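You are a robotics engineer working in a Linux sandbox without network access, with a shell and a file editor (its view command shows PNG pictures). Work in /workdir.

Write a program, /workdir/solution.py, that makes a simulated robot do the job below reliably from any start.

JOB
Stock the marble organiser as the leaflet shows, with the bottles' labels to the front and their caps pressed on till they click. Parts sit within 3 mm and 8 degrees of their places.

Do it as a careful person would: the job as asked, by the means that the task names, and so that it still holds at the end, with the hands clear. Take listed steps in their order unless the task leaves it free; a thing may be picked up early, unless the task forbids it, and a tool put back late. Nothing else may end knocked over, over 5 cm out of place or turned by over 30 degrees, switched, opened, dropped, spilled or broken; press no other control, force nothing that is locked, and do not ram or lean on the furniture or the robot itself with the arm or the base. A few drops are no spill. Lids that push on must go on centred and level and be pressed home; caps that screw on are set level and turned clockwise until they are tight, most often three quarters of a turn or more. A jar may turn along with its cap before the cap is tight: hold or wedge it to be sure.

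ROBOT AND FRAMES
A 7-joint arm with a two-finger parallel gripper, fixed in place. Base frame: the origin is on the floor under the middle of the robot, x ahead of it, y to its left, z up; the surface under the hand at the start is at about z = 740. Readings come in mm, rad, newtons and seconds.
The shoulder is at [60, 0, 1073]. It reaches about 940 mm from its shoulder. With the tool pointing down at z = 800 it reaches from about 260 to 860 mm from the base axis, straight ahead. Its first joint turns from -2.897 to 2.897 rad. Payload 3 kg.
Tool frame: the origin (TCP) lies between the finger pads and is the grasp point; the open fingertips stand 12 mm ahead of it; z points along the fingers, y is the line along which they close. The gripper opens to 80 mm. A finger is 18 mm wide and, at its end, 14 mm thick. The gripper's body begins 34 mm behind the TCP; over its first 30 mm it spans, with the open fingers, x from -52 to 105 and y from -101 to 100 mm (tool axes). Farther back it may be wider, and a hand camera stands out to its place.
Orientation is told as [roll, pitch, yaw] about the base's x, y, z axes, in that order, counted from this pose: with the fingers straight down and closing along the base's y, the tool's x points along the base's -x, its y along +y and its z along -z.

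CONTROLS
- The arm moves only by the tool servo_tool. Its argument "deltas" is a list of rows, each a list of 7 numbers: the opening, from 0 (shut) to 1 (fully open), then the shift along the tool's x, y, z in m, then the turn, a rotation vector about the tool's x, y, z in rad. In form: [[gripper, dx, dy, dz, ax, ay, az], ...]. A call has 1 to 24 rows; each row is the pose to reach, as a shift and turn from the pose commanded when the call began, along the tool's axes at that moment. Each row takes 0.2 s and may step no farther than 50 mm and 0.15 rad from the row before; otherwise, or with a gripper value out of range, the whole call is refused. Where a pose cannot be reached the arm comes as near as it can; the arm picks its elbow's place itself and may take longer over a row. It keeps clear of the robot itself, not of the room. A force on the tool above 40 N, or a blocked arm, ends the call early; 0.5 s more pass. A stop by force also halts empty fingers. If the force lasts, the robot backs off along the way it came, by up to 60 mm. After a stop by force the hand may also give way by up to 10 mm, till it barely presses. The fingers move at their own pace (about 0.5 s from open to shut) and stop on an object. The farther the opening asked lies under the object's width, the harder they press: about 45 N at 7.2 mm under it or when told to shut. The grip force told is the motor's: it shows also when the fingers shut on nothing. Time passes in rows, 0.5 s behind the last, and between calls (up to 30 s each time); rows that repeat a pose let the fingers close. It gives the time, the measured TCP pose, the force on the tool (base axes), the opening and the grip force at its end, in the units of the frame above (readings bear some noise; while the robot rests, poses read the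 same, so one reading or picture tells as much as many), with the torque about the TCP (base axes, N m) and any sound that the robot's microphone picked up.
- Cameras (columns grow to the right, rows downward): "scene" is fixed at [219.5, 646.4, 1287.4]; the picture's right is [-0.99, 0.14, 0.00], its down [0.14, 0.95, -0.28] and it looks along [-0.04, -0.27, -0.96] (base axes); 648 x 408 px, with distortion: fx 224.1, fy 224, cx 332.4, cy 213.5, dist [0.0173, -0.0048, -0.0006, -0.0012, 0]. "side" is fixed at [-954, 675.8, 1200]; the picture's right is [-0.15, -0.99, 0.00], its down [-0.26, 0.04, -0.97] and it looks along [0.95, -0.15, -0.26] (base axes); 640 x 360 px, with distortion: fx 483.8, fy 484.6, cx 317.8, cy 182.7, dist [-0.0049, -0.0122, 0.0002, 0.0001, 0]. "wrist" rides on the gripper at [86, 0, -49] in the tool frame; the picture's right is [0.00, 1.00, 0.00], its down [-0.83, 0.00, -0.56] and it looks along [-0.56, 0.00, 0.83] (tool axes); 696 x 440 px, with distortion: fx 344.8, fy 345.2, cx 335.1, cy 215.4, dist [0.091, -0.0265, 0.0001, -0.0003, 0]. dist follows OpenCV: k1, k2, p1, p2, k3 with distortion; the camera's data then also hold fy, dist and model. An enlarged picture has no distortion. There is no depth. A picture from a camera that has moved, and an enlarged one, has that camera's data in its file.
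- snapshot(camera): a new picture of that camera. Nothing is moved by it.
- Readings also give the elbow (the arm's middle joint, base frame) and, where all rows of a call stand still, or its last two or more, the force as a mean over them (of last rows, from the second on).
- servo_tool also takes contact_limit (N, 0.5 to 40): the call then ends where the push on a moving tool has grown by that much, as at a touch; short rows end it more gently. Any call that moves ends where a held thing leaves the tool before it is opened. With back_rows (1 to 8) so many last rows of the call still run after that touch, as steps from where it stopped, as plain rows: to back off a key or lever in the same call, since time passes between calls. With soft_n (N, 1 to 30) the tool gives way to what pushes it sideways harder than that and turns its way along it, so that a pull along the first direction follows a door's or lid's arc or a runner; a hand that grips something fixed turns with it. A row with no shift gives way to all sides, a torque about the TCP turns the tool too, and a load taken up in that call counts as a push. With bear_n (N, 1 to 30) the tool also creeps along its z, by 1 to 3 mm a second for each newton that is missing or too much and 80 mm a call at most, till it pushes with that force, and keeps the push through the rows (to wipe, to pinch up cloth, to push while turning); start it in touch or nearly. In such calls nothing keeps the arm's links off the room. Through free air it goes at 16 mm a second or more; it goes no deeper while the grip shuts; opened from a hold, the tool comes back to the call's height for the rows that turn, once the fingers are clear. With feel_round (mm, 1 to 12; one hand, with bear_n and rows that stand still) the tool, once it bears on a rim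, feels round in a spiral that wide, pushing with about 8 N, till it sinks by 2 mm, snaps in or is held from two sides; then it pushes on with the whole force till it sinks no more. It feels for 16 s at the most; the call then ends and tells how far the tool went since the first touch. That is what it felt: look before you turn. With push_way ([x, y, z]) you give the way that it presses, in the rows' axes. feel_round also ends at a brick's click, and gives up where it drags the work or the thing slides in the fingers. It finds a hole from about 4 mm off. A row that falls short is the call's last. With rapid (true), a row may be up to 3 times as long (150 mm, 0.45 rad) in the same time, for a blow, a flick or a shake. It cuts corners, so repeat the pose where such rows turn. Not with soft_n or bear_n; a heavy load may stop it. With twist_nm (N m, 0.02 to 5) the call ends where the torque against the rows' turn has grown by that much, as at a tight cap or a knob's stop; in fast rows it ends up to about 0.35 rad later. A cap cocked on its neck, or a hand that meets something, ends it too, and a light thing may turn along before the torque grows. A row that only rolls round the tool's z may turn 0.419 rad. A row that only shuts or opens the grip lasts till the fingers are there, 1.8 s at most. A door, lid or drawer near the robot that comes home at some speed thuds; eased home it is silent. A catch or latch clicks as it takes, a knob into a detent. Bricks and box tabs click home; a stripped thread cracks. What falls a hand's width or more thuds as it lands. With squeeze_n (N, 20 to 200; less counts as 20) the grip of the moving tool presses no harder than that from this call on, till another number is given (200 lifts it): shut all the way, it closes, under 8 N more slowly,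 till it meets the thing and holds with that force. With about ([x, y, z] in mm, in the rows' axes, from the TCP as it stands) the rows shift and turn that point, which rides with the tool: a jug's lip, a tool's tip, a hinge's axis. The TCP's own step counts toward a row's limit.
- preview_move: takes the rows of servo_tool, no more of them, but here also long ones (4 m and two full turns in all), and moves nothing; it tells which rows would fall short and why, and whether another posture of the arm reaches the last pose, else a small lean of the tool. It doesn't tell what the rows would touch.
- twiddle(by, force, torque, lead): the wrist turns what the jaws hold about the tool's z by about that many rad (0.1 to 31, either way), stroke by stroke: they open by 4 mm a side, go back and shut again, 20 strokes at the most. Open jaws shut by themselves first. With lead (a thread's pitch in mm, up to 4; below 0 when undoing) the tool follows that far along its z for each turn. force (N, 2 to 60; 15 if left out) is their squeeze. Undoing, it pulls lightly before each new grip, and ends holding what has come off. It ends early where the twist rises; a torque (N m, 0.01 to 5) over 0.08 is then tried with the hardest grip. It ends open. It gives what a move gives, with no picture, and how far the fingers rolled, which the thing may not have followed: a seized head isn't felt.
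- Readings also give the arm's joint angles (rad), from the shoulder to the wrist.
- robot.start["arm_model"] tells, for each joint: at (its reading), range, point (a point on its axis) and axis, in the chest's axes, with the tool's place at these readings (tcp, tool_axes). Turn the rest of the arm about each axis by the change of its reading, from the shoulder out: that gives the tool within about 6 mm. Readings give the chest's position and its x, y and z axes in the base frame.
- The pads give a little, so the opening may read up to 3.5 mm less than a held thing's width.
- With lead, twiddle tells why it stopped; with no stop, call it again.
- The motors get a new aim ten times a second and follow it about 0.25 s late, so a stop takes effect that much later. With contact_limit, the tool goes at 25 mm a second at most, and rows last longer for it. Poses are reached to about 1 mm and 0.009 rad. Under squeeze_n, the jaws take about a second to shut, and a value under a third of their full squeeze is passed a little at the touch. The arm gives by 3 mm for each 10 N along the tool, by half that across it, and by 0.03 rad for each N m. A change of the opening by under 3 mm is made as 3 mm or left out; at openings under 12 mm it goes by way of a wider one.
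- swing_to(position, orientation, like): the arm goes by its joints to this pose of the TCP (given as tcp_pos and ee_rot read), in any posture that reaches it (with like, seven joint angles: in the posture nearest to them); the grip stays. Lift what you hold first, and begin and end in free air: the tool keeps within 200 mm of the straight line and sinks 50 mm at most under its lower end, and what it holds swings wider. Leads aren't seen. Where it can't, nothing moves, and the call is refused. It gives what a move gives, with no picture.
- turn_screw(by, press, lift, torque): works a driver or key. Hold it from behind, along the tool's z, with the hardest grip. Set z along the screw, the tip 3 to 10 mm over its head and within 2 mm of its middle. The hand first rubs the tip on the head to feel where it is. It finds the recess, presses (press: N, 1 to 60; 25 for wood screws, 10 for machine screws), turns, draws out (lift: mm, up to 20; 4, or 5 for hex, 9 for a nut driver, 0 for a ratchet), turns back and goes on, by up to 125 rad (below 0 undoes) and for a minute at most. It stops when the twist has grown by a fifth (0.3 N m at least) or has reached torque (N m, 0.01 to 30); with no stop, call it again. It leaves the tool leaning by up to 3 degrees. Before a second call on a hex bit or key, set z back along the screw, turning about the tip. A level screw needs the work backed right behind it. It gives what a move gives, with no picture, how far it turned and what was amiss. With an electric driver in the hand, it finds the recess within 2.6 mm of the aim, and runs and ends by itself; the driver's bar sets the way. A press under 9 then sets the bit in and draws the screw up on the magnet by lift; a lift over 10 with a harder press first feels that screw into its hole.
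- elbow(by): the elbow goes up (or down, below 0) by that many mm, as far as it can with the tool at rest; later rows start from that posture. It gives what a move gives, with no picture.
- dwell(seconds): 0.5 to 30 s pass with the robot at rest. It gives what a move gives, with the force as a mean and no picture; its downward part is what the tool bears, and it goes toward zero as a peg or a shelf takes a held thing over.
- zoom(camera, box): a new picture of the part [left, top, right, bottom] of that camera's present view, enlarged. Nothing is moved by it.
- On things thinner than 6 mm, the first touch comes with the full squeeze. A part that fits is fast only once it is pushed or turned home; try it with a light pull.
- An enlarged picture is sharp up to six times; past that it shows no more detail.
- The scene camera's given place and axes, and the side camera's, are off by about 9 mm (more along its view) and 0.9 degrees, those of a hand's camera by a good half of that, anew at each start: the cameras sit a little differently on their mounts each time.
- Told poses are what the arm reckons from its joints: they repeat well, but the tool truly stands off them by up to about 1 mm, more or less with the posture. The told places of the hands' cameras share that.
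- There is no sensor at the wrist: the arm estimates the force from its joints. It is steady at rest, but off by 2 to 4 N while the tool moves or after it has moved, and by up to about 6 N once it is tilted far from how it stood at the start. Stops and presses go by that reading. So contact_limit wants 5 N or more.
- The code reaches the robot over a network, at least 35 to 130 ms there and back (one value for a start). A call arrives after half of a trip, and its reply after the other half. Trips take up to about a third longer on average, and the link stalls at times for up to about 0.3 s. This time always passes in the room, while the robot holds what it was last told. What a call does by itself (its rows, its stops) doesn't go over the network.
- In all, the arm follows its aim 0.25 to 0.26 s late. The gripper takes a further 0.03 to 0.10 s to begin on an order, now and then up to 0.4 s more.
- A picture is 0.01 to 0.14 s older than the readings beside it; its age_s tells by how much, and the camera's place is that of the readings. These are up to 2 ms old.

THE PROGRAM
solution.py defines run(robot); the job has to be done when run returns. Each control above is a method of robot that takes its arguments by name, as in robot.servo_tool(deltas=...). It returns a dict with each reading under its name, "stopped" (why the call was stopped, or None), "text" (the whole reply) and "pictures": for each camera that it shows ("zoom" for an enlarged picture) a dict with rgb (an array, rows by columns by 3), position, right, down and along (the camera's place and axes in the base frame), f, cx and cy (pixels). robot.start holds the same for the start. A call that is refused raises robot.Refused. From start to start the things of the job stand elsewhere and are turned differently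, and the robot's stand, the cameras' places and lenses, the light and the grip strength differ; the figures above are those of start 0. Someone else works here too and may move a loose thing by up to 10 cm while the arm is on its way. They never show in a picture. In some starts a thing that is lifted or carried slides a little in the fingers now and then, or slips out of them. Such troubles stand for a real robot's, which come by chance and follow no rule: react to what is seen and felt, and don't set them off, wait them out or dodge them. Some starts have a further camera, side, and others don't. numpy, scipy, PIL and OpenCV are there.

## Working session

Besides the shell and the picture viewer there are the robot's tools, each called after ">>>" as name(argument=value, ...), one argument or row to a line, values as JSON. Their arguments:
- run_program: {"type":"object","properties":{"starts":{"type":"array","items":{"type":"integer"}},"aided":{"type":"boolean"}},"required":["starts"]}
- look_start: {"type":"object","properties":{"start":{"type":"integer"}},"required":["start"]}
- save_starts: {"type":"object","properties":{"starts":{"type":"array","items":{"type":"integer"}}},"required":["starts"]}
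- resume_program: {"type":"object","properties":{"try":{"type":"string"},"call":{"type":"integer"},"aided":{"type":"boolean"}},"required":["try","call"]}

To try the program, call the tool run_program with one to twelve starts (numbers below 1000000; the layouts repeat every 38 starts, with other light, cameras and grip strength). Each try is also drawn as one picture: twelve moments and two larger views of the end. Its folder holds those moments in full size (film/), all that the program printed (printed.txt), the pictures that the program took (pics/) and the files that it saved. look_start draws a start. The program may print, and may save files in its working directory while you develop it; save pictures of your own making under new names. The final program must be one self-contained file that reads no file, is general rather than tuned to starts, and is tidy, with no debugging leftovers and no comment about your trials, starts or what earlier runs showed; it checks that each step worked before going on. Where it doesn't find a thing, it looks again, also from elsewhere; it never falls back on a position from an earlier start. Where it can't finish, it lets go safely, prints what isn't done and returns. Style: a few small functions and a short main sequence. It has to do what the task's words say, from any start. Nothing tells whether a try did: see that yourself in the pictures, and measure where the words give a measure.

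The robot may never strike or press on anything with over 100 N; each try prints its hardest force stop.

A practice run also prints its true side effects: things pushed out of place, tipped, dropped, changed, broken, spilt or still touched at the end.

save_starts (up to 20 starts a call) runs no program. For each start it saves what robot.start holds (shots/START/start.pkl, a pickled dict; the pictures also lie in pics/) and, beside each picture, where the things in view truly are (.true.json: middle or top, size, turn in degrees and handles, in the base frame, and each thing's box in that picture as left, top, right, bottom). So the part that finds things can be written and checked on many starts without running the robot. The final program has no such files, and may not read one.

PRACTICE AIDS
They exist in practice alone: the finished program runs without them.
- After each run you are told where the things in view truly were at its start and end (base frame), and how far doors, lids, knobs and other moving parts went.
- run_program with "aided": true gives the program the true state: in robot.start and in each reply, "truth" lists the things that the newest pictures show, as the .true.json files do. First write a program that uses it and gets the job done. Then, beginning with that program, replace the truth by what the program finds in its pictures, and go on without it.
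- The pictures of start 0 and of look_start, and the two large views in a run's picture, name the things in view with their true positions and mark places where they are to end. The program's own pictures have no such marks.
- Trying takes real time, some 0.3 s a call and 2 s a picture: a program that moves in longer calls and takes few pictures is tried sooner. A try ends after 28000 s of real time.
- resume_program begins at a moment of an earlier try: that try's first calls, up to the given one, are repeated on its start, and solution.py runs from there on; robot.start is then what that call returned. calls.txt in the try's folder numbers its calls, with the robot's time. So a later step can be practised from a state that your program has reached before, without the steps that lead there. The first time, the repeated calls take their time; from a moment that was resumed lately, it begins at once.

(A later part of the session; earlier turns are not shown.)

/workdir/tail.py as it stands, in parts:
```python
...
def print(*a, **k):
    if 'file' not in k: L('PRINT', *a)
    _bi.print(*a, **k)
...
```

View /workdir/v/a.png

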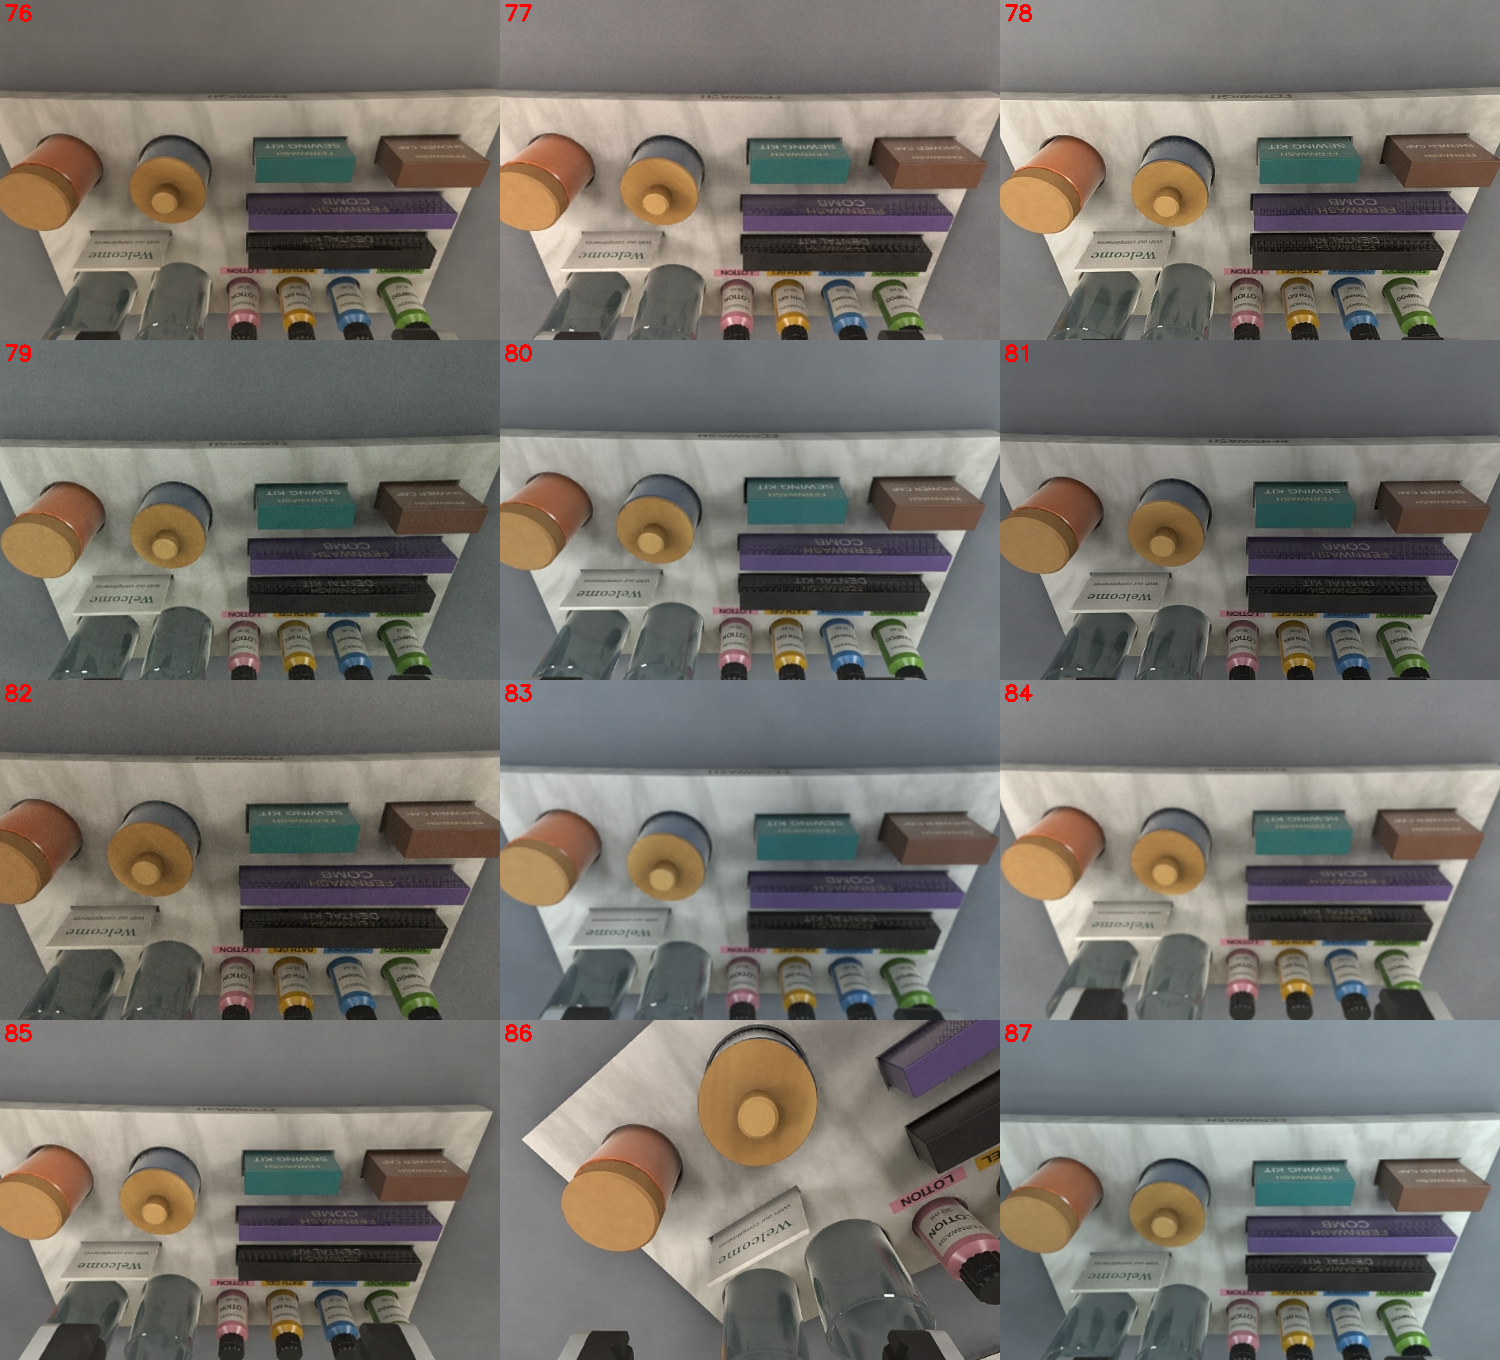

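```bash
cd /workdir && python3 - <<'EOF'
import glob,cv2,numpy as np
fs=sorted(glob.glob('runs/032_start86/pics/*_wrist.png'),key=lambda f:int(f.split('/')[-1].split('_')[0]))
print(fs[-12:])
cv2.imwrite('v/a.png',cv2.resize(np.vstack([np.hstack([cv2.imread(f) for f in fs[a:b]]) for a,b in ((-9,-6),(-6,-3),(-3,None))]),None,fx=.66,fy=.66,interpolation=cv2.INTER_AREA))
EOF
tail -22 runs/032_start86/calls.txt | tr '\n' ';'
```

```text
['runs/032_start86/pics/529_wrist.png', 'runs/032_start86/pics/531_wrist.png', 'runs/032_start86/pics/533_wrist.png', 'runs/032_start86/pics/535_wrist.png', 'runs/032_start86/pics/537_wrist.png', 'runs/032_start86/pics/539_wrist.png', 'runs/032_start86/pics/541_wrist.png', 'runs/032_start86/pics/546_wrist.png', 'runs/032_start86/pics/548_wrist.png', 'runs/032_start86/pics/552_wrist.png', 'runs/032_start86/pics/561_wrist.png', 'runs/032_start86/pics/563_wrist.png']
493 802.3 s snapshot;494 804.5 s servo_tool;495 808.4 s swing_to;496 809.1 s servo_tool;497 809.2 s snapshot;498 812.2 s servo_tool;499 812.2 s snapshot;500 815.0 s servo_tool;501 816.8 s servo_tool;502 817.6 s servo_tool;503 817.7 s snapshot;504 818.7 s servo_tool;505 820.1 s servo_tool;506 823.4 s servo_tool;507 824.3 s servo_tool;508 826.3 s servo_tool;509 827.5 s servo_tool;510 828.5 s servo_tool;511 830.5 s swing_to;512 830.5 s snapshot;513 833.2 s swing_to;514 833.2 s snapshot;
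```

View /workdir/v/a.png

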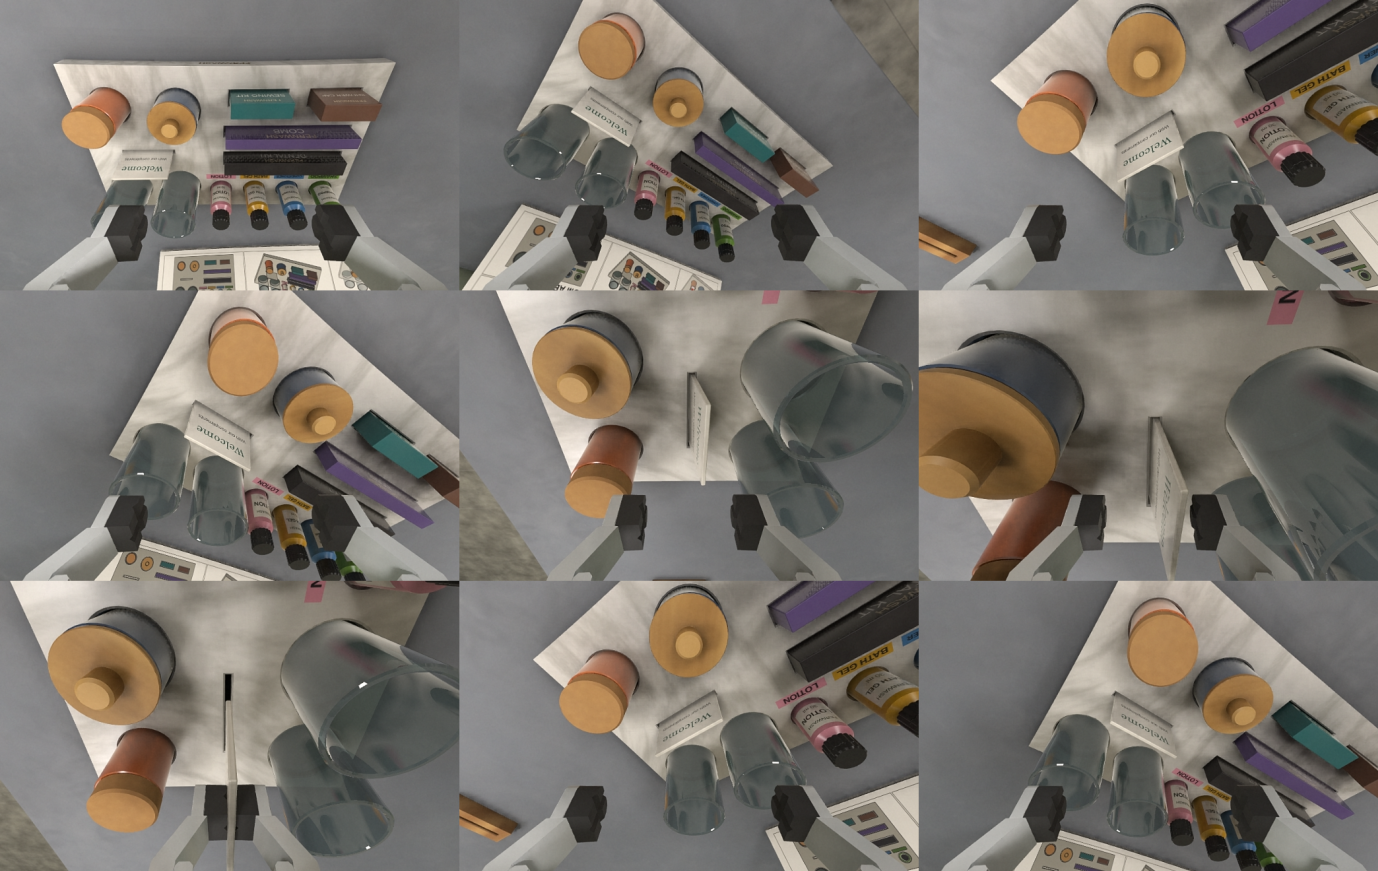

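```bash
cd /workdir && wc -l solution.py && python3 -m py_compile solution.py && echo compiled && ls -l --time-style=full-iso solution.py && ls -ld --time-style=full-iso runs/032* && ls runs/032* | head -30; find runs/032* -name 'solution*.py' | head -3 | while read f; do cmp "$f" solution.py && echo "same as $f"; done; echo '--- file access / debug words:'; grep -nE "open\(|pickle|imread|imwrite|np\.load|np\.save|truth|DEBUG" solution.py | head
```

```text
1474 solution.py
compiled
-rw-r--r-- 1 agent agent 73000 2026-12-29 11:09:36.600526881 +0000 solution.py
drwxr-xr-x 4 agent agent 4096 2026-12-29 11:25:36.016561946 +0000 runs/032_start76
drwxr-xr-x 4 agent agent 4096 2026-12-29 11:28:15.376567771 +0000 runs/032_start77
drwxr-xr-x 4 agent agent 4096 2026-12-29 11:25:38.544562039 +0000 runs/032_start78
drwxr-xr-x 4 agent agent 4096 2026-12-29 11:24:53.308560385 +0000 runs/032_start79
drwxr-xr-x 4 agent agent 4096 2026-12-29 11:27:50.208566851 +0000 runs/032_start80
drwxr-xr-x 4 agent agent 4096 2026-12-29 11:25:06.772560878 +0000 runs/032_start81
drwxr-xr-x 4 agent agent 4096 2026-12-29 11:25:56.192562684 +0000 runs/032_start82
drwxr-xr-x 4 agent agent 4096 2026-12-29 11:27:44.116566628 +0000 runs/032_start83
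drwxr-xr-x 4 agent agent 4096 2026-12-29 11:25:33.240561845 +0000 runs/032_start84
drwxr-xr-x 4 agent agent 4096 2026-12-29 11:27:40.828566508 +0000 runs/032_start85
drwxr-xr-x 4 agent agent 4096 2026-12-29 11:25:46.324562323 +0000 runs/032_start86
drwxr-xr-x 4 agent agent 4096 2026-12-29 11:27:11.904565451 +0000 runs/032_start87
runs/032_start76:
calls.txt
film
film.png
pics
printed.txt
solution.py

runs/032_start77:
calls.txt
film
film.png
pics
printed.txt
solution.py

runs/032_start78:
calls.txt
film
film.png
pics
printed.txt
solution.py

runs/032_start79:
calls.txt
film
film.png
pics
printed.txt
same as runs/032_start76/solution.py
same as runs/032_start77/solution.py
same as runs/032_start78/solution.py
--- file access / debug words:
```

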